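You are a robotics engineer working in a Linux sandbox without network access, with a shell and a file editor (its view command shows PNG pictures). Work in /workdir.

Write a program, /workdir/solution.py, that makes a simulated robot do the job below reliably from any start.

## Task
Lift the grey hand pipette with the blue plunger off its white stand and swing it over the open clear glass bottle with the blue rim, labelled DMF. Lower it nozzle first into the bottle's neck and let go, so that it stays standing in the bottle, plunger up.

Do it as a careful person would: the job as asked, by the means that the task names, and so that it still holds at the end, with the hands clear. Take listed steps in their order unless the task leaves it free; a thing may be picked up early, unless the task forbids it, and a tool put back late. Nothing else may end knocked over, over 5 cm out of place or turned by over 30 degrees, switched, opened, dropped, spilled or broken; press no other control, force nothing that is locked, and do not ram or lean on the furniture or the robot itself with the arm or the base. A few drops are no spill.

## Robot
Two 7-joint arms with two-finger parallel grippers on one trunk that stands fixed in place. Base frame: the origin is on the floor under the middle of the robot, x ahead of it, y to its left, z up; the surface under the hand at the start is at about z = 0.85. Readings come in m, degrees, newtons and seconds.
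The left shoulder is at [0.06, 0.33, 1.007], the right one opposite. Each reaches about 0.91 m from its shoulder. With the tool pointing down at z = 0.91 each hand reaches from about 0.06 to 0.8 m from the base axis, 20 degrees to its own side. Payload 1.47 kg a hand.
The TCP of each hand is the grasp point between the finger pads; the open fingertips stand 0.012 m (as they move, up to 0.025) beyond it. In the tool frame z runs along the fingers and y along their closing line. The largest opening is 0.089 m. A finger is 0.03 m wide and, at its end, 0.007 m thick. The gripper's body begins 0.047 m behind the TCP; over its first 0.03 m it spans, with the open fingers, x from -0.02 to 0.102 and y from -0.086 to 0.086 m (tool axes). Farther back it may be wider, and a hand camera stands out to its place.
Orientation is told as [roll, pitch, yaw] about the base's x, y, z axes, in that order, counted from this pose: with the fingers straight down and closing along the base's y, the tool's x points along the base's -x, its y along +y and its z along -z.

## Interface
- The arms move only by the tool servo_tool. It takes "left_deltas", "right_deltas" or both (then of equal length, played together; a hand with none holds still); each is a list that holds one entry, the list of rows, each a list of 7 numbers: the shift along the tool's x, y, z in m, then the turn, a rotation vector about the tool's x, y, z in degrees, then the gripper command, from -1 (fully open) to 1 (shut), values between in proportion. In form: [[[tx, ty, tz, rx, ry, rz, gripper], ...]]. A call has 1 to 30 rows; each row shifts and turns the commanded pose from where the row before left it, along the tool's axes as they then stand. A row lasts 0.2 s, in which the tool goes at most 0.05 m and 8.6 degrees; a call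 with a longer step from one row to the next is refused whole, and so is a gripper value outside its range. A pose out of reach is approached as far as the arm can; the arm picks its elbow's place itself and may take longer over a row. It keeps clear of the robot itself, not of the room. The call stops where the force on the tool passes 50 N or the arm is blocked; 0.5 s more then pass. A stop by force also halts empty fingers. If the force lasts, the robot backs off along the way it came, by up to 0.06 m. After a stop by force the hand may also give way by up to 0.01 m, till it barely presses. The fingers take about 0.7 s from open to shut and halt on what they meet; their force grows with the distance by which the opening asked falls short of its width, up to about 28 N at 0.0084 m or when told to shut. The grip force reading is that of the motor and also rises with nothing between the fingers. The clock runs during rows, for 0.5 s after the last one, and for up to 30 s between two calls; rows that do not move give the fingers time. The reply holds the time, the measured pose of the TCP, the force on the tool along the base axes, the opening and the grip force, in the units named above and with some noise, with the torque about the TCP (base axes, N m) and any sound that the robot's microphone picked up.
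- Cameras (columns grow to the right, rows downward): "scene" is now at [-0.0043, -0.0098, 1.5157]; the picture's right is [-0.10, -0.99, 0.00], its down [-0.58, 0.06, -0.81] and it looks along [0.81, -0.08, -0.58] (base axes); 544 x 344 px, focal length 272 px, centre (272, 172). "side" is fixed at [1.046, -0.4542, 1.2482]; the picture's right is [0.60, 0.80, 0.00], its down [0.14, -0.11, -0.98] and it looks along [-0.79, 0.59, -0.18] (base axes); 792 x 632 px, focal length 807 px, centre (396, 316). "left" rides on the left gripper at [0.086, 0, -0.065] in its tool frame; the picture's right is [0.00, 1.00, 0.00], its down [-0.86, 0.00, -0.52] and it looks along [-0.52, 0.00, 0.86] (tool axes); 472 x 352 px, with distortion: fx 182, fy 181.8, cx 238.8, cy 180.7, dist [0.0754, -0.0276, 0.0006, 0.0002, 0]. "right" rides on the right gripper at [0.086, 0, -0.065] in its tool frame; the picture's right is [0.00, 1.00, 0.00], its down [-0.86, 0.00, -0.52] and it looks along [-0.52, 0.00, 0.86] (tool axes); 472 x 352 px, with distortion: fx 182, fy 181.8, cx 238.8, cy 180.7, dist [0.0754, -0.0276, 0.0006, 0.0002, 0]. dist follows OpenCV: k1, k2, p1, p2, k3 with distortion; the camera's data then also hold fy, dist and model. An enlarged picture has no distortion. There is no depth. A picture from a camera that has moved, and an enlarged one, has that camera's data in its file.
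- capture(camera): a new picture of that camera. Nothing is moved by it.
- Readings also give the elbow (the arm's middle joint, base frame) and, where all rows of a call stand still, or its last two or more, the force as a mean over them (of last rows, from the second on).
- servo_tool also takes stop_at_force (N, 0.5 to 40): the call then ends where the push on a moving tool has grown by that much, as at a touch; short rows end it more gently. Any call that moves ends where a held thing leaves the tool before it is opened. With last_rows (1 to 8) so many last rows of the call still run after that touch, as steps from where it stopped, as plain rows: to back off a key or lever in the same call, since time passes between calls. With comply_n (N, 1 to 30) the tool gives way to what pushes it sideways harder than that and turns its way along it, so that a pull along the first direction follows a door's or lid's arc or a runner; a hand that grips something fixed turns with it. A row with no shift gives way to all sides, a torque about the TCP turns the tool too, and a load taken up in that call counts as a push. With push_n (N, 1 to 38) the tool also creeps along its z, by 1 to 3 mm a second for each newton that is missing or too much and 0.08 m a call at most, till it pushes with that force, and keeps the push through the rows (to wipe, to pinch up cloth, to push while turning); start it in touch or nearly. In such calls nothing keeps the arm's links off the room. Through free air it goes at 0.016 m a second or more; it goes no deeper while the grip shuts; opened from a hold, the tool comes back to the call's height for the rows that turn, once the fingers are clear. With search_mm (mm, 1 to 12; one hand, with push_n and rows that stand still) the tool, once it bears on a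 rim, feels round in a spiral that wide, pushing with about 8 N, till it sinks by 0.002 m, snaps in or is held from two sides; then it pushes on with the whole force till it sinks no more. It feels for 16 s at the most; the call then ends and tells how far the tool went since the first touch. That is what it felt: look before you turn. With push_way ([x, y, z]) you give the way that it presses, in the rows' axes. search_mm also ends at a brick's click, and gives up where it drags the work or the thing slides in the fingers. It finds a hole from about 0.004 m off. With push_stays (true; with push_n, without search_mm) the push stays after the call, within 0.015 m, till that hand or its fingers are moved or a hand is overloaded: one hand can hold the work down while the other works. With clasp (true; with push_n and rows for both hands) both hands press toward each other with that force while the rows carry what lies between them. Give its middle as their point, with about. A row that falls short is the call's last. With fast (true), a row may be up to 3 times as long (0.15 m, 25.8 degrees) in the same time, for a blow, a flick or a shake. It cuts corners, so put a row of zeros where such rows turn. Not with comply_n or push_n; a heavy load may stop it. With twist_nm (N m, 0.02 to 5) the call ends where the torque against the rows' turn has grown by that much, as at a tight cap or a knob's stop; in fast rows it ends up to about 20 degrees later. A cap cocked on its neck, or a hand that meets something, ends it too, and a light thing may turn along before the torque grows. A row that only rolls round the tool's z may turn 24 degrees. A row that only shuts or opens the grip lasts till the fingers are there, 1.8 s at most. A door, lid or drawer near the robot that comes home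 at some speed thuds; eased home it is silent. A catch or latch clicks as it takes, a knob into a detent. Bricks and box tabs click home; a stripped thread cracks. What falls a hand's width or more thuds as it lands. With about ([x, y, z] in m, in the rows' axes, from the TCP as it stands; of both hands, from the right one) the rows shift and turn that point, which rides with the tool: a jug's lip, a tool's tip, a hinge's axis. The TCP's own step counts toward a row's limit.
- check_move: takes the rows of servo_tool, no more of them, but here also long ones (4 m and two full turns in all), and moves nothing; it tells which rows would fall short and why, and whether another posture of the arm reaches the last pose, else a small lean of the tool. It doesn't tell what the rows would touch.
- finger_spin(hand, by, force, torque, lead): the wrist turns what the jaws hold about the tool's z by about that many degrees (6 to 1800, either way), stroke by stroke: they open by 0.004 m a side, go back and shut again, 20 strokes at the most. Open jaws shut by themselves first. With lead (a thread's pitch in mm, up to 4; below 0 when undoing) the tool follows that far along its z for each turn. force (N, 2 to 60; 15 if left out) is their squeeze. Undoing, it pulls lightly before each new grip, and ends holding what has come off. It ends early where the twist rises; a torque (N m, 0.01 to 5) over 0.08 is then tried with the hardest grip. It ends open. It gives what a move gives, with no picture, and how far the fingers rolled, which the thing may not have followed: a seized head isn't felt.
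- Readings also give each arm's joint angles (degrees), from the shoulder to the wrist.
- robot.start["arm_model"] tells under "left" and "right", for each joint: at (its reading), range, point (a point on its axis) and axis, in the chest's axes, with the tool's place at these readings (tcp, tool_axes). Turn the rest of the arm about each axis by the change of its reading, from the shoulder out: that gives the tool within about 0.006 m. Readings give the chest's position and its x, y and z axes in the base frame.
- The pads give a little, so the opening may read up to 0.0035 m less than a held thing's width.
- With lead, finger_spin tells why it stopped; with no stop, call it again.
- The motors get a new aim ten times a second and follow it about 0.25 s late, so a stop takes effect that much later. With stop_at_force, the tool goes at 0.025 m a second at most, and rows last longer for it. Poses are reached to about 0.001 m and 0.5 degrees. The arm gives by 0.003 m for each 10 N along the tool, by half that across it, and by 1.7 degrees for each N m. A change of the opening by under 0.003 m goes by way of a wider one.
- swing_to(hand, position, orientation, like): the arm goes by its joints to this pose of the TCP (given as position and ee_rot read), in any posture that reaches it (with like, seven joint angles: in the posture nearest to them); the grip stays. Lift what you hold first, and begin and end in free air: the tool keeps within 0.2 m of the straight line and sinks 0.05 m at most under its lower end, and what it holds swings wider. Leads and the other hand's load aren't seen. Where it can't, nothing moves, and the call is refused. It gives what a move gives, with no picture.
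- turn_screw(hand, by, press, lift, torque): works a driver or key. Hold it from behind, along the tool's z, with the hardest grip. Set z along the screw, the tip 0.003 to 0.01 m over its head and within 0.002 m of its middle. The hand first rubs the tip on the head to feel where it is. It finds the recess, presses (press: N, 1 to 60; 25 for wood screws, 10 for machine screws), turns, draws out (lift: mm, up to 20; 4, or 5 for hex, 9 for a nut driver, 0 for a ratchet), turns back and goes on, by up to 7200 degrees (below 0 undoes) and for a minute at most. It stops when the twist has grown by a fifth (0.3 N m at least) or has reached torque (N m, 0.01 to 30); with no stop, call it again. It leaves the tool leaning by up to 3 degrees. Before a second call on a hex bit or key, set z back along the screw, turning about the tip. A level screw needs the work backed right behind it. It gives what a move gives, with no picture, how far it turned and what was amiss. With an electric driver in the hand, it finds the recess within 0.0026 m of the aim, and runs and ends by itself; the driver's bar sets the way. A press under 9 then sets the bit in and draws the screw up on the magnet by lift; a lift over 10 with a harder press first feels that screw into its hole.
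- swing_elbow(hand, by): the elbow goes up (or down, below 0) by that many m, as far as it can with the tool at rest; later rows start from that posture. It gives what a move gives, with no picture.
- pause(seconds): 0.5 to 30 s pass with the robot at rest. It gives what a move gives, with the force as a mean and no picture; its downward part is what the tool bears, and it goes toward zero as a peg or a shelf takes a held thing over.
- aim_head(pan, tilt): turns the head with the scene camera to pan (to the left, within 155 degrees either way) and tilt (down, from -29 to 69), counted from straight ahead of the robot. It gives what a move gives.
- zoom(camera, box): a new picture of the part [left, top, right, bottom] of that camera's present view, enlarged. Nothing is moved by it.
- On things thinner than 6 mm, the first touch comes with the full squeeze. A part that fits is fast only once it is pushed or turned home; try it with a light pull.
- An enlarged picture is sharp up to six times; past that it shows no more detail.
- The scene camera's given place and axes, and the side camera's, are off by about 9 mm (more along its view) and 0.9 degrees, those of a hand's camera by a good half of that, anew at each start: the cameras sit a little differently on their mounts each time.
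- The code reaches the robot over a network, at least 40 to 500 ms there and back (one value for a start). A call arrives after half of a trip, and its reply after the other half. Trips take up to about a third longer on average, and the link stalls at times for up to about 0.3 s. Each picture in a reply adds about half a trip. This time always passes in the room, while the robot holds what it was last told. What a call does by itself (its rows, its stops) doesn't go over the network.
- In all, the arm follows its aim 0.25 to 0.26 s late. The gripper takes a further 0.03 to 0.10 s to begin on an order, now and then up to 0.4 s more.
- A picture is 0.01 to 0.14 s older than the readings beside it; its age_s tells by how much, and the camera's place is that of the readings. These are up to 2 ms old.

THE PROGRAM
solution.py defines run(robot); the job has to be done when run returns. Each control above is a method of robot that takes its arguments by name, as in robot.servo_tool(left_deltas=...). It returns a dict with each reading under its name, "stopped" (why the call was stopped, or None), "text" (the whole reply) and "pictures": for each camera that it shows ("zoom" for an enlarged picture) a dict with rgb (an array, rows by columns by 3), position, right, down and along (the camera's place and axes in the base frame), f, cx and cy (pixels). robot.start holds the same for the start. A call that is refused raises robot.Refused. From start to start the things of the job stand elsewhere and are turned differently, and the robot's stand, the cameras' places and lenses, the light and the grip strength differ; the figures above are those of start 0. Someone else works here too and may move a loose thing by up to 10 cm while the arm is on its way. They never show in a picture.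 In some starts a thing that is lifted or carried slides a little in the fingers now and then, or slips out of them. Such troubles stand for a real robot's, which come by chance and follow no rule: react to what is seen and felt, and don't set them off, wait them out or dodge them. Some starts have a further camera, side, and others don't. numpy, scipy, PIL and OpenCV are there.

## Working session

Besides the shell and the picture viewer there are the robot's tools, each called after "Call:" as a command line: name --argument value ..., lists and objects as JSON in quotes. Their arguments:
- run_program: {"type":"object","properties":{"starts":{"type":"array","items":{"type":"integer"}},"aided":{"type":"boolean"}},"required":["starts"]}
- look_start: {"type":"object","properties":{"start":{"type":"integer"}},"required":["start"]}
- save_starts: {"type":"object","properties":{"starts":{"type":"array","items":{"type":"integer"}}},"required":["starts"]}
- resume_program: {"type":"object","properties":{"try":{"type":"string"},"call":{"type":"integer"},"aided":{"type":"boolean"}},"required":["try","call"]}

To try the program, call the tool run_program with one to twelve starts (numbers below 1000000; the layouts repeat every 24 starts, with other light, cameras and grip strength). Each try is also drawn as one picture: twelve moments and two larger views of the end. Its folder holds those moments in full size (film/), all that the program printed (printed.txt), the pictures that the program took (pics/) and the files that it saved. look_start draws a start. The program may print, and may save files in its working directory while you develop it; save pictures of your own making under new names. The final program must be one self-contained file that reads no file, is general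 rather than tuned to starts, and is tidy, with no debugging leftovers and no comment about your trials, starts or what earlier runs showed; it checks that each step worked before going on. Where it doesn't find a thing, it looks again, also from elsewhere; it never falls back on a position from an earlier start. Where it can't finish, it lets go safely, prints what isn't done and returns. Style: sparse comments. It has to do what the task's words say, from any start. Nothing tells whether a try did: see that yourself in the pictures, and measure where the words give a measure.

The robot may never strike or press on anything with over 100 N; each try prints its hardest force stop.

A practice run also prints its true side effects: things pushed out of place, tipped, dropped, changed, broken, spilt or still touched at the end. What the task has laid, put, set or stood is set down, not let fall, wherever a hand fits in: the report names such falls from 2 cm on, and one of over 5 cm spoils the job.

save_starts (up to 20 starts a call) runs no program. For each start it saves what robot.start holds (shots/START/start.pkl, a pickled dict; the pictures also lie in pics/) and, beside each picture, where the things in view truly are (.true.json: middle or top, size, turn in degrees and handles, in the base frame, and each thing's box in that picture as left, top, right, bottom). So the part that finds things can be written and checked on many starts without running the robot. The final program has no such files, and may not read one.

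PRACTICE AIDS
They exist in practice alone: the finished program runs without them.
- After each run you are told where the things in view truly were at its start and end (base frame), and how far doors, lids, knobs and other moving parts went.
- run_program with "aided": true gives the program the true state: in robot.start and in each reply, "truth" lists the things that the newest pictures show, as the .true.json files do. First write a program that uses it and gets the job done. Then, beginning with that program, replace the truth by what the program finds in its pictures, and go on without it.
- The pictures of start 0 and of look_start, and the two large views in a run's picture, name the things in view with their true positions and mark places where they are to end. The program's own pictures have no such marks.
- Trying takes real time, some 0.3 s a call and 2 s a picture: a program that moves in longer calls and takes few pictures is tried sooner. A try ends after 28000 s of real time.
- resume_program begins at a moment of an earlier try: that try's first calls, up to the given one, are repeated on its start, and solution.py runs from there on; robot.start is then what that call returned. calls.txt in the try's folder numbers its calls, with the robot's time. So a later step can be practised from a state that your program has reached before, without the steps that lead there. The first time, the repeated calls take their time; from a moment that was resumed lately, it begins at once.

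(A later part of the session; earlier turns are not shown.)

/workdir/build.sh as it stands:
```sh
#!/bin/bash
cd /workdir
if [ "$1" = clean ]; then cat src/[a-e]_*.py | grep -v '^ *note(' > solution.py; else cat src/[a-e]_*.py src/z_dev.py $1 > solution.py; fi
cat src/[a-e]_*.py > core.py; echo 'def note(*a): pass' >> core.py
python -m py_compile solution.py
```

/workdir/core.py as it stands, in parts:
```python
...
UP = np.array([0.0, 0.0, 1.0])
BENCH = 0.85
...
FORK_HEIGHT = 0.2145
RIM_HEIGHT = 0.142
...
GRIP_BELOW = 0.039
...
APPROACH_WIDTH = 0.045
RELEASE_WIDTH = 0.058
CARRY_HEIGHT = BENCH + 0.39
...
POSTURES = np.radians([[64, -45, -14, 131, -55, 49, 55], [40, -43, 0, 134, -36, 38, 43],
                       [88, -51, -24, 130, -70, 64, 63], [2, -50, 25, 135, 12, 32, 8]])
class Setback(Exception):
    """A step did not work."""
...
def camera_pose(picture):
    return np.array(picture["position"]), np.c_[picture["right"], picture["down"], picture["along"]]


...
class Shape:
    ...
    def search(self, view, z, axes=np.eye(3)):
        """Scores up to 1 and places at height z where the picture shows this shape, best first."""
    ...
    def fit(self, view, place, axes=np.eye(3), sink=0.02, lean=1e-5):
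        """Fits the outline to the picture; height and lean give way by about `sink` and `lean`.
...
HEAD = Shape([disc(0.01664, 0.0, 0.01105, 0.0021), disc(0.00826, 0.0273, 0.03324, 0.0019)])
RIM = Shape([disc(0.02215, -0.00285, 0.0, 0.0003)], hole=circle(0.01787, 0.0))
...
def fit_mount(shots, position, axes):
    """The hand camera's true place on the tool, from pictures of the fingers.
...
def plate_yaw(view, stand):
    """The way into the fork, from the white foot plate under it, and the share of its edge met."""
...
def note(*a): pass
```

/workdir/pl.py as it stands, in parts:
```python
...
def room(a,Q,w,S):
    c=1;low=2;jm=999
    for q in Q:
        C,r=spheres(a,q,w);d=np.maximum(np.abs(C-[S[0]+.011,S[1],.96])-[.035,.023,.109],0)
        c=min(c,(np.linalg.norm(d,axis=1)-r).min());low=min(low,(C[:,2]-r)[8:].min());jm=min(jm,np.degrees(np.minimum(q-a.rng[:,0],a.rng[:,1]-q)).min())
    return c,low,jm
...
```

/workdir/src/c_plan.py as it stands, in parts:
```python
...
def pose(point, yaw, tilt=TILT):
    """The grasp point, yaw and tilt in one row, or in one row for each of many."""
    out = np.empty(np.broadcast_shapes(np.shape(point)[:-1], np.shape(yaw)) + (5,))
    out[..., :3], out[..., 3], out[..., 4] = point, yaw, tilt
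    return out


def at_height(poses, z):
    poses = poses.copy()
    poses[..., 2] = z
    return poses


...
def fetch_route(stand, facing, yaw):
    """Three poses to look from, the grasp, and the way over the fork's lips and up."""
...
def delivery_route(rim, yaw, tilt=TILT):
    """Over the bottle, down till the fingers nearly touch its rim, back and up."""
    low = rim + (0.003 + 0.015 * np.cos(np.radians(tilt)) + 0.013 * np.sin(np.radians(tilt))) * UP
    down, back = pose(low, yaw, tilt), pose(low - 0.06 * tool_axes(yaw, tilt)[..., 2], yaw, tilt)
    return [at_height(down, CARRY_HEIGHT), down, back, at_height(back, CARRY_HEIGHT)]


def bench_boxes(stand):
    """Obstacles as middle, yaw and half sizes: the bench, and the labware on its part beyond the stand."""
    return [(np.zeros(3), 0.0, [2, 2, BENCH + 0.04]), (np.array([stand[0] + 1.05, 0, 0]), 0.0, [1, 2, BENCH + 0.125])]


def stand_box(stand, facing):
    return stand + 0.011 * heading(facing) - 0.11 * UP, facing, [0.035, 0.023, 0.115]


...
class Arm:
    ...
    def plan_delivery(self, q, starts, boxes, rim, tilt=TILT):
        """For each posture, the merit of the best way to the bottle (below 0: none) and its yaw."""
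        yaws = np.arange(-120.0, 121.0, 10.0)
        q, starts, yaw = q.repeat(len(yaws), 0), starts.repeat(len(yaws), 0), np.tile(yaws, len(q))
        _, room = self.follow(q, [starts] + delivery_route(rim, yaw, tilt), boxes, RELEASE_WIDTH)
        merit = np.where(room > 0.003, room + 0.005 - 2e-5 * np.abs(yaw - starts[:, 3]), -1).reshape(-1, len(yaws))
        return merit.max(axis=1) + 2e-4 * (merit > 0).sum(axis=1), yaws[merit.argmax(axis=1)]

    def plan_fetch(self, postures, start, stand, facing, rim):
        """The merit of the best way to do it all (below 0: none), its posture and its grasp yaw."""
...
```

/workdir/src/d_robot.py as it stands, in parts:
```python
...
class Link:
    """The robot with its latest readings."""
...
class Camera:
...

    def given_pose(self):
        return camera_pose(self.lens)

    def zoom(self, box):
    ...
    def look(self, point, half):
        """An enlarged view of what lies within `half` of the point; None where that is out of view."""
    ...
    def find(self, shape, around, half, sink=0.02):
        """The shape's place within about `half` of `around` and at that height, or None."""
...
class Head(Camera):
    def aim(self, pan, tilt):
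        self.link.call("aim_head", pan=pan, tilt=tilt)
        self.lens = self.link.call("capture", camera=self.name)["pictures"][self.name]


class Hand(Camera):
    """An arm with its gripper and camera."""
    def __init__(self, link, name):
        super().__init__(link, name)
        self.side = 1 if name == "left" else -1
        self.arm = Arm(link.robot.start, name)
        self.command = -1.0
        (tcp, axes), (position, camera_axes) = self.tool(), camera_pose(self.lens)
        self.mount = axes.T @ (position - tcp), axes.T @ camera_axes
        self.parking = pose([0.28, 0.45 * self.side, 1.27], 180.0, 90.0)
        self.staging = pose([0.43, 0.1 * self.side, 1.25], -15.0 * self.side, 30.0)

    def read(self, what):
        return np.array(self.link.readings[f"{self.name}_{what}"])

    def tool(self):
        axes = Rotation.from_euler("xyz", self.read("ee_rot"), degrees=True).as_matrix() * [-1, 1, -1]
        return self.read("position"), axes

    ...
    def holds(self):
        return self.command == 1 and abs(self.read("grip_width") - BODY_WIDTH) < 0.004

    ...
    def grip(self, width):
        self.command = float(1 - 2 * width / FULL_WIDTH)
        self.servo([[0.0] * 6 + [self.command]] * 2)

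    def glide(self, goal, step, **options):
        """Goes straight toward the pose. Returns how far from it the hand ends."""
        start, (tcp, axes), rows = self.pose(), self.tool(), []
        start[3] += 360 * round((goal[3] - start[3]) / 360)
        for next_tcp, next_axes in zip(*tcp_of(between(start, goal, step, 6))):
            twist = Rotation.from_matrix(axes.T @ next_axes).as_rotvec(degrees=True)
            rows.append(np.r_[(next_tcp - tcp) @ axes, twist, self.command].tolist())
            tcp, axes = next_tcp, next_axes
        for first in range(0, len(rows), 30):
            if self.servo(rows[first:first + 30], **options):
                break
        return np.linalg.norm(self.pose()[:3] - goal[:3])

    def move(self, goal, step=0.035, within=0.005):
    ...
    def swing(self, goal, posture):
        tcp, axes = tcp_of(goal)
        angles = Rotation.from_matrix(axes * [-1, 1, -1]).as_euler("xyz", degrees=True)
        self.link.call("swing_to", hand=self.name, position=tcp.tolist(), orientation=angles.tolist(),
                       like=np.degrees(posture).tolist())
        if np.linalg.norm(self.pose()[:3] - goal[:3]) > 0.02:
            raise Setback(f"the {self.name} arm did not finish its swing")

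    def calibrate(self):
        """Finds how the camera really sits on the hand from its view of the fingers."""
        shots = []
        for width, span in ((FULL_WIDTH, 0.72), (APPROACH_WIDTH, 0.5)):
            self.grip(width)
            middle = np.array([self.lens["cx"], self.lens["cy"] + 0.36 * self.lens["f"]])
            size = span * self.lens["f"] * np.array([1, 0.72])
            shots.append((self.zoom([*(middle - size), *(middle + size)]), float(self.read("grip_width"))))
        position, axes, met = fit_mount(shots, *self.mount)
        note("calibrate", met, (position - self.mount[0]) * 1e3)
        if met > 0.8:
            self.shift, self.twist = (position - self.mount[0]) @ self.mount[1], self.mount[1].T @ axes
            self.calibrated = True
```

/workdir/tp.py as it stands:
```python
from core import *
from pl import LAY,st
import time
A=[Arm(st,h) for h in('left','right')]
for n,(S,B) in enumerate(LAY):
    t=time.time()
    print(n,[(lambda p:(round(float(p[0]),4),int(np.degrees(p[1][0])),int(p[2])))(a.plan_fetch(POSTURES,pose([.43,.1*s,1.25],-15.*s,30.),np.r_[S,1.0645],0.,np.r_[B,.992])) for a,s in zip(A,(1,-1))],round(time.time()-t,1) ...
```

```bash
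cd /workdir && python - <<'E'
s=open('src/d_robot.py').read()
s=s.replace('''        (tcp, axes), (position, camera_axes) = self.tool(), camera_pose(self.lens)
        self.mount = axes.T @ (position - tcp), axes.T @ camera_axes
        self.parking = pose([0.28, 0.45 * self.side, 1.27], 180.0, 90.0)
''','''        self.mount = self.on_tool(self.lens)
        self.parking, self.parked = pose([0.28, 0.45 * self.side, 1.27], 180.0, 90.0), None
''')
s=s.replace('''    def given_pose(self):
        tcp, axes = self.tool()
''','''    def on_tool(self, picture):
        (tcp, axes), (position, camera_axes) = self.tool(), camera_pose(picture)
        return axes.T @ (position - tcp), axes.T @ camera_axes

    def given_pose(self):
        tcp, axes = self.tool()
''')
s=s.replace('''        position, axes, met = fit_mount(shots, *self.mount)
''','''        self.mount = self.on_tool(shots[-1][0])
        position, axes, met = fit_mount(shots, *self.mount)
''')
s=s.replace('''        for first in range(0, len(rows), 30):''','''        rows += [[0.0] * 6 + [self.command]] * 2
        for first in range(0, len(rows), 30):''')
s=s.replace('''    def calibrate(self):''','''    def park(self):
        """Takes the hand out of the head's view and the other arm's way."""
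        if self.parked is None:
            self.command = 0.8
            self.move(self.parking, 0.045)
            self.parked = self.posture()[0]
        elif np.linalg.norm(self.pose()[:3] - self.parking[:3]) > 0.05:
            self.swing(self.parking, self.parked)

    def calibrate(self):''')
open('src/d_robot.py','w').write(s)
s=open('src/c_plan.py').read()
s=s.replace('''def bench_boxes(stand):
    """Obstacles as middle, yaw and half sizes: the bench, and the labware on its part beyond the stand."""
    return [(np.zeros(3), 0.0, [2, 2, BENCH + 0.04]), (np.array([stand[0] + 1.05, 0, 0]), 0.0, [1, 2, BENCH + 0.125])]
''','''def room_boxes(stand):
    """Obstacles as middle, yaw and half sizes: trunk, bench, and the labware beyond the stand."""
    return [(np.zeros(3), 0.0, [0.08, 0.08, 1.6]), (np.zeros(3), 0.0, [2, 2, BENCH + 0.04]),
            (np.array([stand[0] + 1.05, 0, 0]), 0.0, [1, 2, BENCH + 0.125])]
''').replace('bench_boxes','room_boxes')
open('src/c_plan.py','w').write(s)
E
cat > src/e_job.py <<'E'
# ---------------------------------------------------------------- the job

class Job:
    def __init__(self, robot):
        self.link = Link(robot)
        self.head = Head(self.link, "scene")
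        self.hands = [Hand(self.link, "left"), Hand(self.link, "right")]
        self.hand = None
        self.stand = self.rim = None
        self.facing = 0.0

    def holding(self):
        return self.hand is not None and self.hand.holds()

    def scan(self, shape, height):
        """Looks over the bench with every camera. Returns the rough place, or None."""
        for y in (0.0, 0.35, -0.35):
            for camera in (self.head, *self.hands):
                place = camera.find(shape, np.array([0.65, y, BENCH + height]), 0.22)
                if place is not None:
                    return np.r_[place[:2], BENCH + height]
        return None

    def survey(self):
        for hand in self.hands:
            hand.park()
        self.hand = None
        self.head.aim(0, 38)
        self.stand, self.rim = self.scan(HEAD, FORK_HEIGHT), self.scan(RIM, RIM_HEIGHT)
        if self.stand is None or self.rim is None:
            raise Setback("the pipette or the bottle was not found")

    def choose_arm(self):
        """Brings up the arm that does the job with the most room. Returns the grasp yaw and whether it swung."""
        things = self.stand, self.facing, self.rim
        plans = [hand.arm.plan_fetch(POSTURES, hand.staging, *things) for hand in self.hands]
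        best = int(plans[1][0] > plans[0][0] + 0.003)
        merit, posture, yaw = plans[best]
        note("plans", [(round(float(p[0]), 4), int(np.degrees(p[1][0]).round()), float(p[2])) for p in plans])
        if self.hand is not None:
            stay, _, stay_yaw = self.hand.arm.plan_fetch(self.hand.posture(), self.hand.pose(), *things)
            note("stay", stay, stay_yaw)
            if stay > max(0, merit - 0.012):
                return stay_yaw, False
        if merit < 0:
            self.stand = None
            raise Setback("neither arm can take the pipette to the bottle")
        if self.hand is not None:
            self.hand.move(self.hand.staging)
        self.hands[1 - best].park()
        self.hand = self.hands[best]
        self.hand.swing(self.hand.staging, posture)
        return yaw, True

    def study(self, yaw):
        """Measures stand and bottle from above the stand's front."""
        hand = self.hand
        hand.move(fetch_route(self.stand, self.facing, yaw)[0])
        if not hand.calibrated:
            hand.calibrate()
        hand.grip(APPROACH_WIDTH)
        self.stand = hand.find(HEAD, self.stand, 0.15)
        if self.stand is None:
            raise Setback("the pipette was not seen on its stand")
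        facing, met = plate_yaw(hand.look(self.stand - 0.2 * UP, 0.12), self.stand)
        note("facing", facing, met)
        if met > 0.6:
            self.facing = facing
        rim = hand.find(RIM, self.rim, 0.14, sink=0.002)
        if rim is not None:
            self.rim = rim

    def take(self):
        yaw, _ = self.choose_arm()
        for _ in range(3):
            self.study(yaw)
            yaw, swung = self.choose_arm()
            if not swung:
                break
        else:
            raise Setback("no arm suits the stand and the bottle")
        hand = self.hand
        for stage, step, within in ((1, 0.035, 0.005), (2, 0.025, 0.003), (3, 0.012, 0.0012)):
            hand.move(fetch_route(self.stand, self.facing, yaw)[stage], step, within)
            stand = hand.find(HEAD, self.stand, 0.05)
            if stand is None or np.linalg.norm(stand - self.stand) > 0.006:
                raise Setback("the pipette is not where it was")
            self.stand = stand
        *_, grasp, lifted, out, up = fetch_route(self.stand, self.facing, yaw)
        hand.grip(0)
        try:
            if not hand.holds():
                raise Setback("the fingers did not close on the pipette")
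            hand.move(lifted, within=0.0015)
            if self.inspect()[0][2] + hand.pose()[2] < self.stand[2] + 0.003:
                raise Setback("the pipette did not come up with the fingers")
        except Setback:
            hand.glide(grasp, 0.01)
            hand.grip(APPROACH_WIDTH)
            raise
        hand.move(out, 0.015)
        hand.move(up)

    def inspect(self):
        """The held pipette's collar as an offset from the grasp point, and its axis."""
        hand = self.hand
        grasp = hand.pose()[:3]
        view = hand.look(grasp + (GRIP_BELOW + 0.005) * UP, 0.042)
        found = [f for slid in (0, 0.008, 0.016, 0.024) for f in HEAD.search(view, grasp[2] + GRIP_BELOW - slid)]
        if found:
            score, collar = max(found, key=lambda f: f[0])
            collar, axes, met = HEAD.fit(view, collar, lean=0.2)
            note("inspect", score, met, (collar - grasp) * 1e3, np.degrees(axes[:2, 2]))
            if met > 0.5:
                return collar - grasp, axes[:, 2]
        raise Setback("the pipette was not seen in the fingers")

    def seek_bottle(self):
        """Finds the bottle anew while the pipette is carried."""
        hand = self.hand
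        for side in (0, 1, -1):
            if side:
                hand.move(pose([max(0.43, self.rim[0] - 0.22), self.rim[1] + 0.12 * side, CARRY_HEIGHT], 0.0))
            for camera in (hand, self.head, self.hands[hand is self.hands[0]]):
                rim = camera.find(RIM, self.rim, 0.14, sink=0.002 if camera.calibrated else 0.02)
                if rim is not None:
                    self.rim = np.r_[rim[:2], self.rim[2]]
                    return
        raise Setback("the bottle was not found")

    def confirm_bottle(self, within):
        rim = self.hand.find(RIM, self.rim, 0.05, sink=0.001)
        if rim is None:
            self.hand.move(at_height(self.hand.pose(), CARRY_HEIGHT))
            self.seek_bottle()
            raise Setback("the bottle is not where it was")
        shift, self.rim = np.linalg.norm(rim - self.rim), rim
        if shift > within:
            raise Setback("the bottle is not where it was")

    def put(self):
        hand = self.hand
        rim = hand.find(RIM, self.rim, 0.14, sink=0.002)
        if rim is not None:
            self.rim = rim
        boxes = room_boxes(self.stand) + [stand_box(self.stand, self.facing)]
        (merit,), (yaw,) = hand.arm.plan_delivery(hand.posture(), hand.pose()[None], boxes, self.rim)
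        note("delivery", merit, yaw)
        if merit < 0:
            raise Setback("the bottle is out of reach")
        hand.move(delivery_route(self.rim, yaw)[0])
        self.confirm_bottle(0.012)
        self.inspect()
        hand.move(at_height(delivery_route(self.rim, yaw)[0], self.rim[2] + 0.17), 0.025, 0.003)
        self.confirm_bottle(0.004)
        _, down, back, up = delivery_route(self.rim, yaw)
        hand.glide(at_height(down, self.rim[2] + 0.10), 0.015, stop_at_force=4)
        self.confirm_bottle(0.004)
        self.inspect()
        if hand.glide(down, 0.01, stop_at_force=4) > 0.008:
            raise Setback("the pipette did not go in")
        hand.grip(0.025)
        hand.grip(RELEASE_WIDTH)
        hand.move(back, 0.012)
        view = hand.look(self.rim + 0.03 * UP, 0.06)
        for score, collar in HEAD.search(view, self.rim[2] + 0.034)[:1]:
            collar, axes, met = HEAD.fit(view, collar, lean=0.3)
            note("end", score, met, (collar - self.rim) * 1e3, np.degrees(axes[:2, 2]))
        hand.move(up)

    def withdraw(self):
        hand = self.hand
        if hand is None or hand.pose()[2] > CARRY_HEIGHT - 0.01:
            return
        if not hand.holds() and hand.pose()[2] < BENCH + 0.3:
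            hand.grip(APPROACH_WIDTH)
            back = hand.pose()
            back[:3] -= 0.06 * hand.tool()[1][:, 2]
            hand.move(back, 0.015)
        hand.move(at_height(hand.pose(), CARRY_HEIGHT))

    def run(self):
        for _ in range(4):
            try:
                self.withdraw()
                if not self.holding():
                    if self.stand is None or self.rim is None:
                        self.survey()
                    self.take()
                self.put()
                return
            except Setback as setback:
                print(f"Setback: {setback}.")
        print("Not done.")


def run(robot):
    Job(robot).run()
E
cat > src/y_away.py <<'E'
_run = run


def run(robot):
    _run(robot)
    robot.aim_head(pan=150, tilt=-20)
E
./build.sh src/y_away.py; python tp.py | awk '{printf "%s  ", $0; if (NR%2==0) print ""}'
```

```text
0 [(0.049, 64, -18), (0.0552, 64, 0)] 0.6  1 [(0.0569, 64, -18), (0.0558, 64, 0)] 0.6  
2 [(0.0481, 88, -18), (-1.0, 64, -18)] 0.6  3 [(0.0547, 88, -18), (0.0441, 64, 0)] 0.6  
4 [(0.0141, 40, 0), (0.0425, 64, 0)] 0.6  5 [(0.0384, 64, -18), (0.0447, 88, -18)] 0.5  
6 [(0.0525, 88, -18), (0.0369, 88, 0)] 0.5  7 [(0.0567, 88, -18), (0.0553, 40, -18)] 0.6  
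8 [(0.0549, 64, -18), (0.0549, 64, -18)] 0.6  9 [(0.0545, 64, -18), (0.0435, 88, 0)] 0.7  
10 [(0.0549, 64, -18), (0.0551, 64, -18)] 0.6  11 [(0.0481, 88, -18), (0.0437, 88, -18)] 0.5  
12 [(0.0481, 88, -18), (-1.0, 64, -18)] 0.5  13 [(0.034, 40, -18), (0.0428, 64, -18)] 0.5  
14 [(0.0545, 64, -18), (0.0552, 88, 0)] 0.6  15 [(0.0483, 88, -18), (0.0449, 88, -18)] 0.6  
16 [(0.0322, 88, -18), (0.0443, 88, -18)] 0.6  17 [(0.0336, 88, -18), (0.0368, 64, 0)] 0.6  
18 [(-1.0, 64, -18), (0.0431, 64, 0)] 0.6  19 [(0.0543, 40, -18), (0.0545, 88, -18)] 0.6  
20 [(0.0545, 64, -18), (0.0435, 88, 0)] 0.6  21 [(0.0487, 88, -18), (0.0449, 88, -18)] 0.5  
22 [(0.0549, 64, -18), (0.0441, 64, 0)] 0.6  23 [(0.0547, 88, -18), (-1.0, 64, -18)] 0.6  
```

Call:
run_program --starts '[1008,1009,1010,1011,1012,1013,1014,1015,1016,1017,1018,1019]'

```text
start 1008: the program ran to its end; ended at 62 s after 49 calls; force stops 0; side effects: none; picture: runs/009_start1008/film.png
truly, at the start (base frame, m): hand pipette middle [0.5, -0.07, 0.985], turned -90.0 degrees; glass bottle middle [0.688, 0.023, 0.921], turned -115.0 degrees; pipette plunger middle [0.5, -0.07, 1.096], slid to -0.0 (shut 0.0, open 0.014); sample pot cap middle [0.619, 0.104, 0.901], turned -90.0 degrees; pipette stand middle [0.5, -0.07, 0.959], turned -90.0 degrees; glass vial middle [0.67, 0.189, 0.943], turned -77.0 degrees; glass vial middle [0.67, 0.205, 0.943], turned -64.0 degrees; used pipette tip middle [0.567, 0.193, 0.853], turned -160.0 degrees; glass vial middle [0.67, 0.221, 0.943], turned -101.0 degrees; glass vial middle [0.67, 0.237, 0.943], turned -88.0 degrees; glass vial middle [0.67, 0.253, 0.943], turned -75.0 degrees; glass vial middle [0.67, 0.27, 0.943], turned -62.0 degrees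; glass vial middle [0.67, 0.286, 0.943], turned -99.0 degrees; sample pot middle [0.619, 0.104, 0.877], turned -90.0 degrees; glass vial middle [0.67, 0.302, 0.943], turned -86.0 degrees; glass vial middle [0.691, 0.237, 0.943], turned -85.0 degrees
truly, at the end (base frame, m): hand pipette middle [0.689, 0.023, 0.946], turned -111.0 degrees; glass bottle middle [0.688, 0.023, 0.921], turned -115.0 degrees; pipette plunger middle [0.699, 0.014, 1.055], slid to -0.0 (shut 0.0, open 0.014); glass vial middle [0.67, 0.189, 0.943], turned -77.0 degrees; sample pot cap middle [0.619, 0.104, 0.901], turned -90.0 degrees; glass vial middle [0.67, 0.205, 0.943], turned -64.0 degrees; glass vial middle [0.67, 0.221, 0.943], turned -101.0 degrees; glass vial middle [0.67, 0.237, 0.943], turned -88.0 degrees; pipette stand middle [0.5, -0.07, 0.959], turned -90.0 degrees; glass vial middle [0.691, 0.237, 0.943], turned -85.0 degrees; glass vial middle [0.711, 0.237, 0.943], turned -82.0 degrees; glass vial middle [0.67, 0.253, 0.943], turned -75.0 degrees; glass vial middle [0.691, 0.253, 0.943], turned -72.0 degrees; sample pot middle [0.619, 0.104, 0.877], turned -90.0 degrees; glass vial middle [0.711, 0.253, 0.943], turned -69.0 degrees; glass vial middle [0.67, 0.27, 0.943], turned -62.0 degrees
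truly, parts that move: pipette plunger slides from 0 (shut) to 14 (open) mm: -0 at the start, -0 to -0 on the way, -0 at the end; tip drawer slides from 0 (shut) to 380 (open) mm: 0 at the start, 0 to 0 on the way, 0 at the end

start 1009: the program ran to its end; ended at 73 s after 48 calls; force stops 0; side effects: none; picture: runs/009_start1009/film.png
truly, at the start (base frame, m): hand pipette middle [0.5, -0.07, 0.985], turned -90.0 degrees; glass bottle middle [0.561, 0.291, 0.921], turned 88.0 degrees; pipette plunger middle [0.5, -0.07, 1.096], slid to -0.0 (shut 0.0, open 0.014); pipette stand middle [0.5, -0.07, 0.959], turned -90.0 degrees
truly, at the end (base frame, m): hand pipette middle [0.563, 0.289, 0.946], turned -112.0 degrees; glass bottle middle [0.561, 0.291, 0.921], turned 88.0 degrees; pipette plunger middle [0.568, 0.281, 1.056], slid to -0.0 (shut 0.0, open 0.014); glass vial middle [0.67, 0.318, 0.943], turned -73.0 degrees; glass vial middle [0.67, 0.335, 0.943], turned -110.0 degrees; glass vial middle [0.67, 0.302, 0.943], turned -86.0 degrees; glass vial middle [0.67, 0.286, 0.943], turned -99.0 degrees; glass vial middle [0.67, 0.27, 0.943], turned -62.0 degrees; glass vial middle [0.67, 0.254, 0.943], turned -75.0 degrees; glass vial middle [0.691, 0.318, 0.943], turned -70.0 degrees; glass vial middle [0.691, 0.335, 0.943], turned -107.0 degrees; glass vial middle [0.67, 0.237, 0.943], turned -88.0 degrees; glass vial middle [0.691, 0.302, 0.943], turned -83.0 degrees; glass vial middle [0.691, 0.286, 0.943], turned -96.0 degrees; glass vial middle [0.691, 0.27, 0.943], turned -109.0 degrees; glass vial middle [0.67, 0.221, 0.943], turned -101.0 degrees
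truly, parts that move: pipette plunger slides from 0 (shut) to 14 (open) mm: -0 at the start, -0 to -0 on the way, -0 at the end; tip drawer slides from 0 (shut) to 380 (open) mm: 0 at the start, 0 to 0 on the way, 0 at the end

start 1010: the program ran to its end; ended at 80 s after 48 calls; force stops 0; side effects: none; picture: runs/009_start1010/film.png
truly, at the start (base frame, m): hand pipette middle [0.5, -0.17, 0.985], turned -90.0 degrees; glass bottle middle [0.846, 0.124, 0.921], turned -38.0 degrees; pipette plunger middle [0.5, -0.17, 1.096], slid to -0.0 (shut 0.0, open 0.014); glass vial middle [0.67, 0.121, 0.943], turned -101.0 degrees; glass vial middle [0.67, 0.105, 0.943], turned -64.0 degrees; glass vial middle [0.67, 0.089, 0.943], turned -77.0 degrees; used pipette tip middle [0.567, 0.093, 0.853], turned -160.0 degrees; pipette stand middle [0.5, -0.17, 0.959], turned -90.0 degrees; glass vial middle [0.691, 0.153, 0.943], turned -72.0 degrees; glass vial middle [0.691, 0.137, 0.943], turned -85.0 degrees; sample pot cap middle [0.619, 0.004, 0.901], turned -90.0 degrees; vial rack middle [0.701, 0.165, 0.93], turned -90.0 degrees
truly, at the end (base frame, m): hand pipette middle [0.845, 0.123, 0.946], turned -56.0 degrees; glass bottle middle [0.846, 0.124, 0.921], turned -38.0 degrees; pipette plunger middle [0.862, 0.127, 1.055], slid to -0.0 (shut 0.0, open 0.014); glass vial middle [0.732, 0.137, 0.943], turned -79.0 degrees; glass vial middle [0.732, 0.153, 0.943], turned -66.0 degrees; glass vial middle [0.711, 0.137, 0.943], turned -82.0 degrees; glass vial middle [0.691, 0.137, 0.943], turned -85.0 degrees; glass vial middle [0.691, 0.153, 0.943], turned -72.0 degrees; shaker dial middle [0.949, 0.123, 0.976], turned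 to 0.0 degrees (shut 0.0, open 140.0); glass vial middle [0.67, 0.121, 0.943], turned -101.0 degrees; glass vial middle [0.67, 0.105, 0.943], turned -64.0 degrees; glass vial middle [0.67, 0.089, 0.943], turned -77.0 degrees; vial rack middle [0.701, 0.165, 0.93], turned -90.0 degrees; culture dish middle [0.985, 0.201, 1.003], turned -90.0 degrees; culture dish middle [0.985, 0.284, 1.003], turned -90.0 degrees; culture dish middle [1.045, 0.249, 1.003], turned -90.0 degrees
truly, parts that move: pipette plunger slides from 0 (shut) to 14 (open) mm: -0 at the start, -0 to -0 on the way, -0 at the end; tip drawer slides from 0 (shut) to 380 (open) mm: 0 at the start, 0 to 0 on the way, 0 at the end; shaker dial turns from 0 (shut) to 140 (open) degrees: 0 at the start, 0 to 0 on the way, 0 at the end

start 1011: the program ran to its end; ended at 58 s after 49 calls; force stops 0; side effects: none; picture: runs/009_start1011/film.png
truly, at the start (base frame, m): hand pipette middle [0.5, -0.12, 0.985], turned -90.0 degrees; glass bottle middle [0.72, 0.022, 0.921], turned -29.0 degrees; pipette plunger middle [0.5, -0.12, 1.096], slid to -0.0 (shut 0.0, open 0.014); pipette stand middle [0.5, -0.12, 0.959], turned -90.0 degrees; sample pot cap middle [0.619, 0.054, 0.901], turned -90.0 degrees; glass vial middle [0.67, 0.139, 0.943], turned -77.0 degrees; glass vial middle [0.67, 0.155, 0.943], turned -64.0 degrees; glass vial middle [0.67, 0.171, 0.943], turned -101.0 degrees; glass vial middle [0.67, 0.187, 0.943], turned -88.0 degrees; used pipette tip middle [0.567, 0.143, 0.853], turned -160.0 degrees; glass vial middle [0.67, 0.203, 0.943], turned -75.0 degrees; glass vial middle [0.67, 0.22, 0.943], turned -62.0 degrees; sample pot middle [0.619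, 0.054, 0.877], turned -90.0 degrees; glass vial middle [0.67, 0.236, 0.943], turned -99.0 degrees; glass vial middle [0.691, 0.187, 0.943], turned -85.0 degrees; glass vial middle [0.691, 0.203, 0.943], turned -72.0 degrees
truly, at the end (base frame, m): hand pipette middle [0.72, 0.025, 0.945], turned -88.0 degrees; glass bottle middle [0.72, 0.022, 0.921], turned -29.0 degrees; pipette plunger middle [0.724, 0.005, 1.054], slid to -0.0 (shut 0.0, open 0.014); glass vial middle [0.67, 0.139, 0.943], turned -77.0 degrees; glass vial middle [0.67, 0.155, 0.943], turned -64.0 degrees; glass vial middle [0.67, 0.171, 0.943], turned -101.0 degrees; glass vial middle [0.67, 0.187, 0.943], turned -88.0 degrees; sample pot cap middle [0.619, 0.054, 0.901], turned -90.0 degrees; glass vial middle [0.691, 0.187, 0.943], turned -85.0 degrees; glass vial middle [0.711, 0.187, 0.943], turned -82.0 degrees; glass vial middle [0.67, 0.203, 0.943], turned -75.0 degrees; glass vial middle [0.691, 0.203, 0.943], turned -72.0 degrees; glass vial middle [0.67, 0.22, 0.943], turned -62.0 degrees; glass vial middle [0.691, 0.22, 0.943], turned -109.0 degrees; glass vial middle [0.67, 0.236, 0.943], turned -99.0 degrees; vial rack middle [0.701, 0.215, 0.93], turned -90.0 degrees
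truly, parts that move: pipette plunger slides from 0 (shut) to 14 (open) mm: -0 at the start, -0 to -0 on the way, -0 at the end; tip drawer slides from 0 (shut) to 380 (open) mm: 0 at the start, 0 to 0 on the way, 0 at the end

start 1012: the program ran to its end; ended at 95 s after 79 calls; force stops 0; side effects: hand pipette is still touched; picture: runs/009_start1012/film.png
truly, at the start (base frame, m): hand pipette middle [0.55, -0.12, 0.985], turned -90.0 degrees; glass bottle middle [0.659, -0.132, 0.921], turned -2.0 degrees; pipette plunger middle [0.55, -0.12, 1.096], slid to -0.0 (shut 0.0, open 0.014); pipette stand middle [0.55, -0.12, 0.959], turned -90.0 degrees
truly, at the end (base frame, m): hand pipette middle [0.657, -0.131, 0.986], turned 0.0 degrees; glass bottle middle [0.659, -0.132, 0.921], turned -2.0 degrees; pipette plunger middle [0.655, -0.129, 1.097], slid to -0.0 (shut 0.0, open 0.014); pipette stand middle [0.55, -0.12, 0.959], turned -90.0 degrees; sample pot cap middle [0.669, 0.054, 0.901], turned -90.0 degrees; sample pot middle [0.669, 0.054, 0.877], turned -90.0 degrees; tube cap middle [0.7, -0.416, 0.964], turned 175.0 degrees; glass vial middle [0.72, 0.139, 0.943], turned -77.0 degrees; sample tube middle [0.7, -0.416, 0.91], turned 175.0 degrees; bottle cap middle [0.875, -0.012, 0.862], turned -90.0 degrees; glass vial middle [0.72, 0.155, 0.943], turned -64.0 degrees; used pipette tip middle [0.617, 0.143, 0.853], turned -160.0 degrees; tube cap middle [0.7, -0.458, 0.964], turned 175.0 degrees; glass vial middle [0.72, 0.171, 0.943], turned -101.0 degrees; sample tube middle [0.7, -0.458, 0.91], turned 175.0 degrees; glass vial middle [0.72, 0.187, 0.943], turned -88.0 degrees
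truly, parts that move: pipette plunger slides from 0 (shut) to 14 (open) mm: -0 at the start, -0 to -0 on the way, -0 at the end; tip drawer slides from 0 (shut) to 380 (open) mm: 0 at the start, 0 to 0 on the way, 0 at the end
Setback: the pipette did not go in.
Setback: the pipette did not go in.
Setback: the pipette did not go in.
Setback: the pipette did not go in.
Not done.

start 1013: the program ran to its end; ended at 62 s after 49 calls; force stops 0; side effects: none; picture: runs/009_start1013/film.png
truly, at the start (base frame, m): hand pipette middle [0.5, -0.17, 0.985], turned -90.0 degrees; glass bottle middle [0.613, -0.086, 0.921], turned 88.0 degrees; pipette plunger middle [0.5, -0.17, 1.096], slid to -0.0 (shut 0.0, open 0.014); pipette stand middle [0.5, -0.17, 0.959], turned -90.0 degrees; sample pot cap middle [0.619, 0.004, 0.901], turned -90.0 degrees; used pipette tip middle [0.567, 0.093, 0.853], turned -160.0 degrees; glass vial middle [0.67, 0.089, 0.943], turned -77.0 degrees; glass vial middle [0.67, 0.105, 0.943], turned -64.0 degrees; sample pot middle [0.619, 0.004, 0.877], turned -90.0 degrees; glass vial middle [0.67, 0.121, 0.943], turned -101.0 degrees; glass vial middle [0.67, 0.137, 0.943], turned -88.0 degrees; glass vial middle [0.67, 0.153, 0.943], turned -75.0 degrees; glass vial middle [0.67, 0.17, 0.943], turned -62.0 degrees
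truly, at the end (base frame, m): hand pipette middle [0.613, -0.085, 0.946], turned -120.0 degrees; glass bottle middle [0.613, -0.086, 0.921], turned 88.0 degrees; pipette plunger middle [0.613, -0.102, 1.055], slid to -0.0 (shut 0.0, open 0.014); sample pot cap middle [0.619, 0.004, 0.901], turned -90.0 degrees; pipette stand middle [0.5, -0.17, 0.959], turned -90.0 degrees; glass vial middle [0.67, 0.089, 0.943], turned -77.0 degrees; glass vial middle [0.67, 0.105, 0.943], turned -64.0 degrees; glass vial middle [0.67, 0.121, 0.943], turned -101.0 degrees; glass vial middle [0.67, 0.137, 0.943], turned -88.0 degrees; sample pot middle [0.619, 0.004, 0.877], turned -90.0 degrees; glass vial middle [0.691, 0.137, 0.943], turned -85.0 degrees; glass vial middle [0.67, 0.153, 0.943], turned -75.0 degrees; glass vial middle [0.711, 0.137, 0.943], turned -82.0 degrees; glass vial middle [0.691, 0.153, 0.943], turned -72.0 degrees; glass vial middle [0.67, 0.17, 0.943], turned -62.0 degrees; glass vial middle [0.711, 0.153, 0.943], turned -69.0 degrees
truly, parts that move: pipette plunger slides from 0 (shut) to 14 (open) mm: -0 at the start, -0 to -0 on the way, -0 at the end; tip drawer slides from 0 (shut) to 380 (open) mm: 0 at the start, 0 to 0 on the way, 0 at the end

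start 1014: the program ran to its end; ended at 60 s after 56 calls; force stops 0; side effects: none; picture: runs/009_start1014/film.png
truly, at the start (base frame, m): hand pipette middle [0.55, -0.07, 0.985], turned -90.0 degrees; glass bottle middle [0.738, -0.039, 0.921], turned 91.0 degrees; pipette plunger middle [0.55, -0.07, 1.096], slid to -0.0 (shut 0.0, open 0.014); pipette stand middle [0.55, -0.07, 0.959], turned -90.0 degrees
truly, at the end (base frame, m): hand pipette middle [0.626, 0.105, 0.861], turned -145.0 degrees; glass bottle middle [0.738, -0.039, 0.921], turned 91.0 degrees
truly, parts that move: pipette plunger slides from 0 (shut) to 14 (open) mm: -0 at the start, -0 to -0 on the way, -0 at the end; tip drawer slides from 0 (shut) to 380 (open) mm: 0 at the start, 0 to 0 on the way, 0 at the end
Setback: the pipette slipped out of the fingers.
Setback: the left hand stopped 0.083 m short.
Setback: the pipette was not seen on its stand.
Setback: the pipette or the bottle was not found.
Not done.

start 1015: the program ran to its end; ended at 62 s after 48 calls; force stops 0; side effects: none; picture: runs/009_start1015/film.png
truly, at the start (base frame, m): hand pipette middle [0.55, -0.17, 0.985], turned -90.0 degrees; glass bottle middle [0.605, 0.191, 0.921], turned -2.0 degrees; pipette plunger middle [0.55, -0.17, 1.096], slid to -0.0 (shut 0.0, open 0.014); pipette stand middle [0.55, -0.17, 0.959], turned -90.0 degrees
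truly, at the end (base frame, m): hand pipette middle [0.599, 0.191, 0.944], turned -45.0 degrees; glass bottle middle [0.605, 0.191, 0.921], turned -2.0 degrees; pipette plunger middle [0.626, 0.187, 1.051], slid to -0.0 (shut 0.0, open 0.014); glass vial middle [0.72, 0.186, 0.943], turned -99.0 degrees; glass vial middle [0.72, 0.202, 0.943], turned -86.0 degrees; glass vial middle [0.72, 0.17, 0.943], turned -62.0 degrees; glass vial middle [0.72, 0.218, 0.943], turned -73.0 degrees; glass vial middle [0.72, 0.154, 0.943], turned -75.0 degrees; glass vial middle [0.72, 0.235, 0.943], turned -110.0 degrees; glass vial middle [0.72, 0.137, 0.943], turned -88.0 degrees; glass vial middle [0.72, 0.121, 0.943], turned -101.0 degrees; glass vial middle [0.72, 0.105, 0.943], turned -64.0 degrees; glass vial middle [0.741, 0.186, 0.943], turned -96.0 degrees; glass vial middle [0.741, 0.202, 0.943], turned -83.0 degrees; glass vial middle [0.741, 0.17, 0.943], turned -109.0 degrees; glass vial middle [0.741, 0.218, 0.943], turned -70.0 degrees
truly, parts that move: pipette plunger slides from 0 (shut) to 14 (open) mm: -0 at the start, -0 to -0 on the way, -0 at the end; tip drawer slides from 0 (shut) to 380 (open) mm: 0 at the start, 0 to 0 on the way, 0 at the end

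start 1016: the program ran to its end; ended at 59 s after 50 calls; force stops 0; side effects: none; picture: runs/009_start1016/film.png
truly, at the start (base frame, m): hand pipette middle [0.55, -0.12, 0.985], turned -90.0 degrees; glass bottle middle [0.784, 0.007, 0.921], turned 44.0 degrees; pipette plunger middle [0.55, -0.12, 1.096], slid to -0.0 (shut 0.0, open 0.014); pipette stand middle [0.55, -0.12, 0.959], turned -90.0 degrees
truly, at the end (base frame, m): hand pipette middle [0.778, 0.005, 0.944], turned -96.0 degrees; glass bottle middle [0.784, 0.007, 0.921], turned 44.0 degrees; pipette plunger middle [0.805, 0.006, 1.051], slid to -0.0 (shut 0.0, open 0.014); glass vial middle [0.72, 0.139, 0.943], turned -77.0 degrees; glass vial middle [0.72, 0.155, 0.943], turned -64.0 degrees; glass vial middle [0.72, 0.171, 0.943], turned -101.0 degrees; glass vial middle [0.72, 0.187, 0.943], turned -88.0 degrees; glass vial middle [0.741, 0.187, 0.943], turned -85.0 degrees; sample pot cap middle [0.669, 0.054, 0.901], turned -90.0 degrees; glass vial middle [0.72, 0.203, 0.943], turned -75.0 degrees; glass vial middle [0.741, 0.203, 0.943], turned -72.0 degrees; glass vial middle [0.72, 0.22, 0.943], turned -62.0 degrees; vial rack middle [0.751, 0.215, 0.93], turned -90.0 degrees; sample pot middle [0.669, 0.054, 0.877], turned -90.0 degrees; pipette stand middle [0.55, -0.12, 0.959], turned -90.0 degrees; shaker dial middle [0.999, 0.173, 0.976], turned to 0.0 degrees (shut 0.0, open 140.0)
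truly, parts that move: pipette plunger slides from 0 (shut) to 14 (open) mm: -0 at the start, -0 to -0 on the way, -0 at the end; tip drawer slides from 0 (shut) to 380 (open) mm: 0 at the start, 0 to 0 on the way, 0 at the end; shaker dial turns from 0 (shut) to 140 (open) degrees: 0 at the start, 0 to 0 on the way, 0 at the end

start 1017: the program ran to its end; ended at 57 s after 48 calls; force stops 0; side effects: none; picture: runs/009_start1017/film.png
truly, at the start (base frame, m): hand pipette middle [0.5, -0.12, 0.985], turned -90.0 degrees; glass bottle middle [0.688, -0.043, 0.921], turned -60.0 degrees; pipette plunger middle [0.5, -0.12, 1.096], slid to -0.0 (shut 0.0, open 0.014); pipette stand middle [0.5, -0.12, 0.959], turned -90.0 degrees; sample pot cap middle [0.619, 0.054, 0.901], turned -90.0 degrees; glass vial middle [0.67, 0.139, 0.943], turned -77.0 degrees; glass vial middle [0.67, 0.155, 0.943], turned -64.0 degrees; glass vial middle [0.67, 0.171, 0.943], turned -101.0 degrees; used pipette tip middle [0.567, 0.143, 0.853], turned -160.0 degrees; glass vial middle [0.67, 0.187, 0.943], turned -88.0 degrees; glass vial middle [0.67, 0.203, 0.943], turned -75.0 degrees; sample pot middle [0.619, 0.054, 0.877], turned -90.0 degrees; glass vial middle [0.67, 0.22, 0.943], turned -62.0 degrees; glass vial middle [0.67, 0.236, 0.943], turned -99.0 degrees; glass vial middle [0.691, 0.187, 0.943], turned -85.0 degrees; glass vial middle [0.691, 0.203, 0.943], turned -72.0 degrees
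truly, at the end (base frame, m): hand pipette middle [0.684, -0.039, 0.945], turned -114.0 degrees; glass bottle middle [0.688, -0.043, 0.921], turned -60.0 degrees; pipette plunger middle [0.706, -0.053, 1.052], slid to -0.0 (shut 0.0, open 0.014); glass vial middle [0.67, 0.139, 0.943], turned -77.0 degrees; sample pot cap middle [0.619, 0.054, 0.901], turned -90.0 degrees; glass vial middle [0.67, 0.155, 0.943], turned -64.0 degrees; pipette stand middle [0.5, -0.12, 0.959], turned -90.0 degrees; glass vial middle [0.67, 0.171, 0.943], turned -101.0 degrees; glass vial middle [0.67, 0.187, 0.943], turned -88.0 degrees; glass vial middle [0.691, 0.187, 0.943], turned -85.0 degrees; sample pot middle [0.619, 0.054, 0.877], turned -90.0 degrees; glass vial middle [0.711, 0.187, 0.943], turned -82.0 degrees; glass vial middle [0.67, 0.203, 0.943], turned -75.0 degrees; glass vial middle [0.691, 0.203, 0.943], turned -72.0 degrees; glass vial middle [0.732, 0.187, 0.943], turned -79.0 degrees; glass vial middle [0.711, 0.203, 0.943], turned -69.0 degrees
truly, parts that move: pipette plunger slides from 0 (shut) to 14 (open) mm: -0 at the start, -0 to -0 on the way, -0 at the end; tip drawer slides from 0 (shut) to 380 (open) mm: 0 at the start, 0 to 0 on the way, 0 at the end

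start 1018: the program ran to its end; ended at 56 s after 48 calls; force stops 0; side effects: none; picture: runs/009_start1018/film.png
truly, at the start (base frame, m): hand pipette middle [0.55, -0.12, 0.985], turned -90.0 degrees; glass bottle middle [0.748, -0.001, 0.921], turned 99.0 degrees; pipette plunger middle [0.55, -0.12, 1.096], slid to -0.0 (shut 0.0, open 0.014); pipette stand middle [0.55, -0.12, 0.959], turned -90.0 degrees; sample pot cap middle [0.669, 0.054, 0.901], turned -90.0 degrees; used pipette tip middle [0.617, 0.143, 0.853], turned -160.0 degrees; glass vial middle [0.72, 0.139, 0.943], turned -77.0 degrees; glass vial middle [0.72, 0.155, 0.943], turned -64.0 degrees; glass vial middle [0.72, 0.171, 0.943], turned -101.0 degrees; sample pot middle [0.669, 0.054, 0.877], turned -90.0 degrees; glass vial middle [0.72, 0.187, 0.943], turned -88.0 degrees; glass vial middle [0.72, 0.203, 0.943], turned -75.0 degrees; glass vial middle [0.72, 0.22, 0.943], turned -62.0 degrees; glass vial middle [0.72, 0.236, 0.943], turned -99.0 degrees; glass vial middle [0.741, 0.187, 0.943], turned -85.0 degrees; glass vial middle [0.72, 0.252, 0.943], turned -86.0 degrees
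truly, at the end (base frame, m): hand pipette middle [0.75, 0.0, 0.946], turned -82.0 degrees; glass bottle middle [0.748, -0.001, 0.921], turned 99.0 degrees; pipette plunger middle [0.761, -0.001, 1.056], slid to -0.0 (shut 0.0, open 0.014); glass vial middle [0.72, 0.139, 0.943], turned -77.0 degrees; glass vial middle [0.72, 0.155, 0.943], turned -64.0 degrees; sample pot cap middle [0.669, 0.054, 0.901], turned -90.0 degrees; glass vial middle [0.72, 0.171, 0.943], turned -101.0 degrees; glass vial middle [0.72, 0.187, 0.943], turned -88.0 degrees; glass vial middle [0.741, 0.187, 0.943], turned -85.0 degrees; glass vial middle [0.761, 0.187, 0.943], turned -82.0 degrees; glass vial middle [0.72, 0.203, 0.943], turned -75.0 degrees; glass vial middle [0.741, 0.203, 0.943], turned -72.0 degrees; glass vial middle [0.782, 0.187, 0.943], turned -79.0 degrees; glass vial middle [0.761, 0.203, 0.943], turned -69.0 degrees; glass vial middle [0.72, 0.22, 0.943], turned -62.0 degrees; pipette stand middle [0.55, -0.12, 0.959], turned -90.0 degrees
truly, parts that move: pipette plunger slides from 0 (shut) to 14 (open) mm: -0 at the start, -0 to -0 on the way, -0 at the end; tip drawer slides from 0 (shut) to 380 (open) mm: 0 at the start, 0 to 0 on the way, 0 at the end

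start 1019: the program ran to its end; ended at 80 s after 48 calls; force stops 0; side effects: none; picture: runs/009_start1019/film.png
truly, at the start (base frame, m): hand pipette middle [0.5, -0.17, 0.985], turned -90.0 degrees; glass bottle middle [0.836, 0.031, 0.921], turned 136.0 degrees; pipette plunger middle [0.5, -0.17, 1.096], slid to -0.0 (shut 0.0, open 0.014); pipette stand middle [0.5, -0.17, 0.959], turned -90.0 degrees; sample pot cap middle [0.619, 0.004, 0.901], turned -90.0 degrees
truly, at the end (base frame, m): hand pipette middle [0.833, 0.029, 0.945], turned -81.0 degrees; glass bottle middle [0.836, 0.031, 0.921], turned 136.0 degrees; pipette plunger middle [0.854, 0.037, 1.053], slid to -0.0 (shut 0.0, open 0.014); glass vial middle [0.732, 0.137, 0.943], turned -79.0 degrees; glass vial middle [0.67, 0.089, 0.943], turned -77.0 degrees; glass vial middle [0.711, 0.137, 0.943], turned -82.0 degrees; glass vial middle [0.67, 0.105, 0.943], turned -64.0 degrees; glass vial middle [0.732, 0.153, 0.943], turned -66.0 degrees; glass vial middle [0.691, 0.137, 0.943], turned -85.0 degrees; glass vial middle [0.711, 0.153, 0.943], turned -69.0 degrees; glass vial middle [0.67, 0.121, 0.943], turned -101.0 degrees; glass vial middle [0.732, 0.17, 0.943], turned -103.0 degrees; glass vial middle [0.691, 0.153, 0.943], turned -72.0 degrees; glass vial middle [0.67, 0.137, 0.943], turned -88.0 degrees; shaker dial middle [0.949, 0.123, 0.976], turned to 0.0 degrees (shut 0.0, open 140.0); glass vial middle [0.711, 0.17, 0.943], turned -106.0 degrees
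truly, parts that move: pipette plunger slides from 0 (shut) to 14 (open) mm: -0 at the start, -0 to -0 on the way, -0 at the end; tip drawer slides from 0 (shut) to 380 (open) mm: 0 at the start, 0 to 0 on the way, 0 at the end; shaker dial turns from 0 (shut) to 140 (open) degrees: 0 at the start, 0 to 0 on the way, 0 at the end
```

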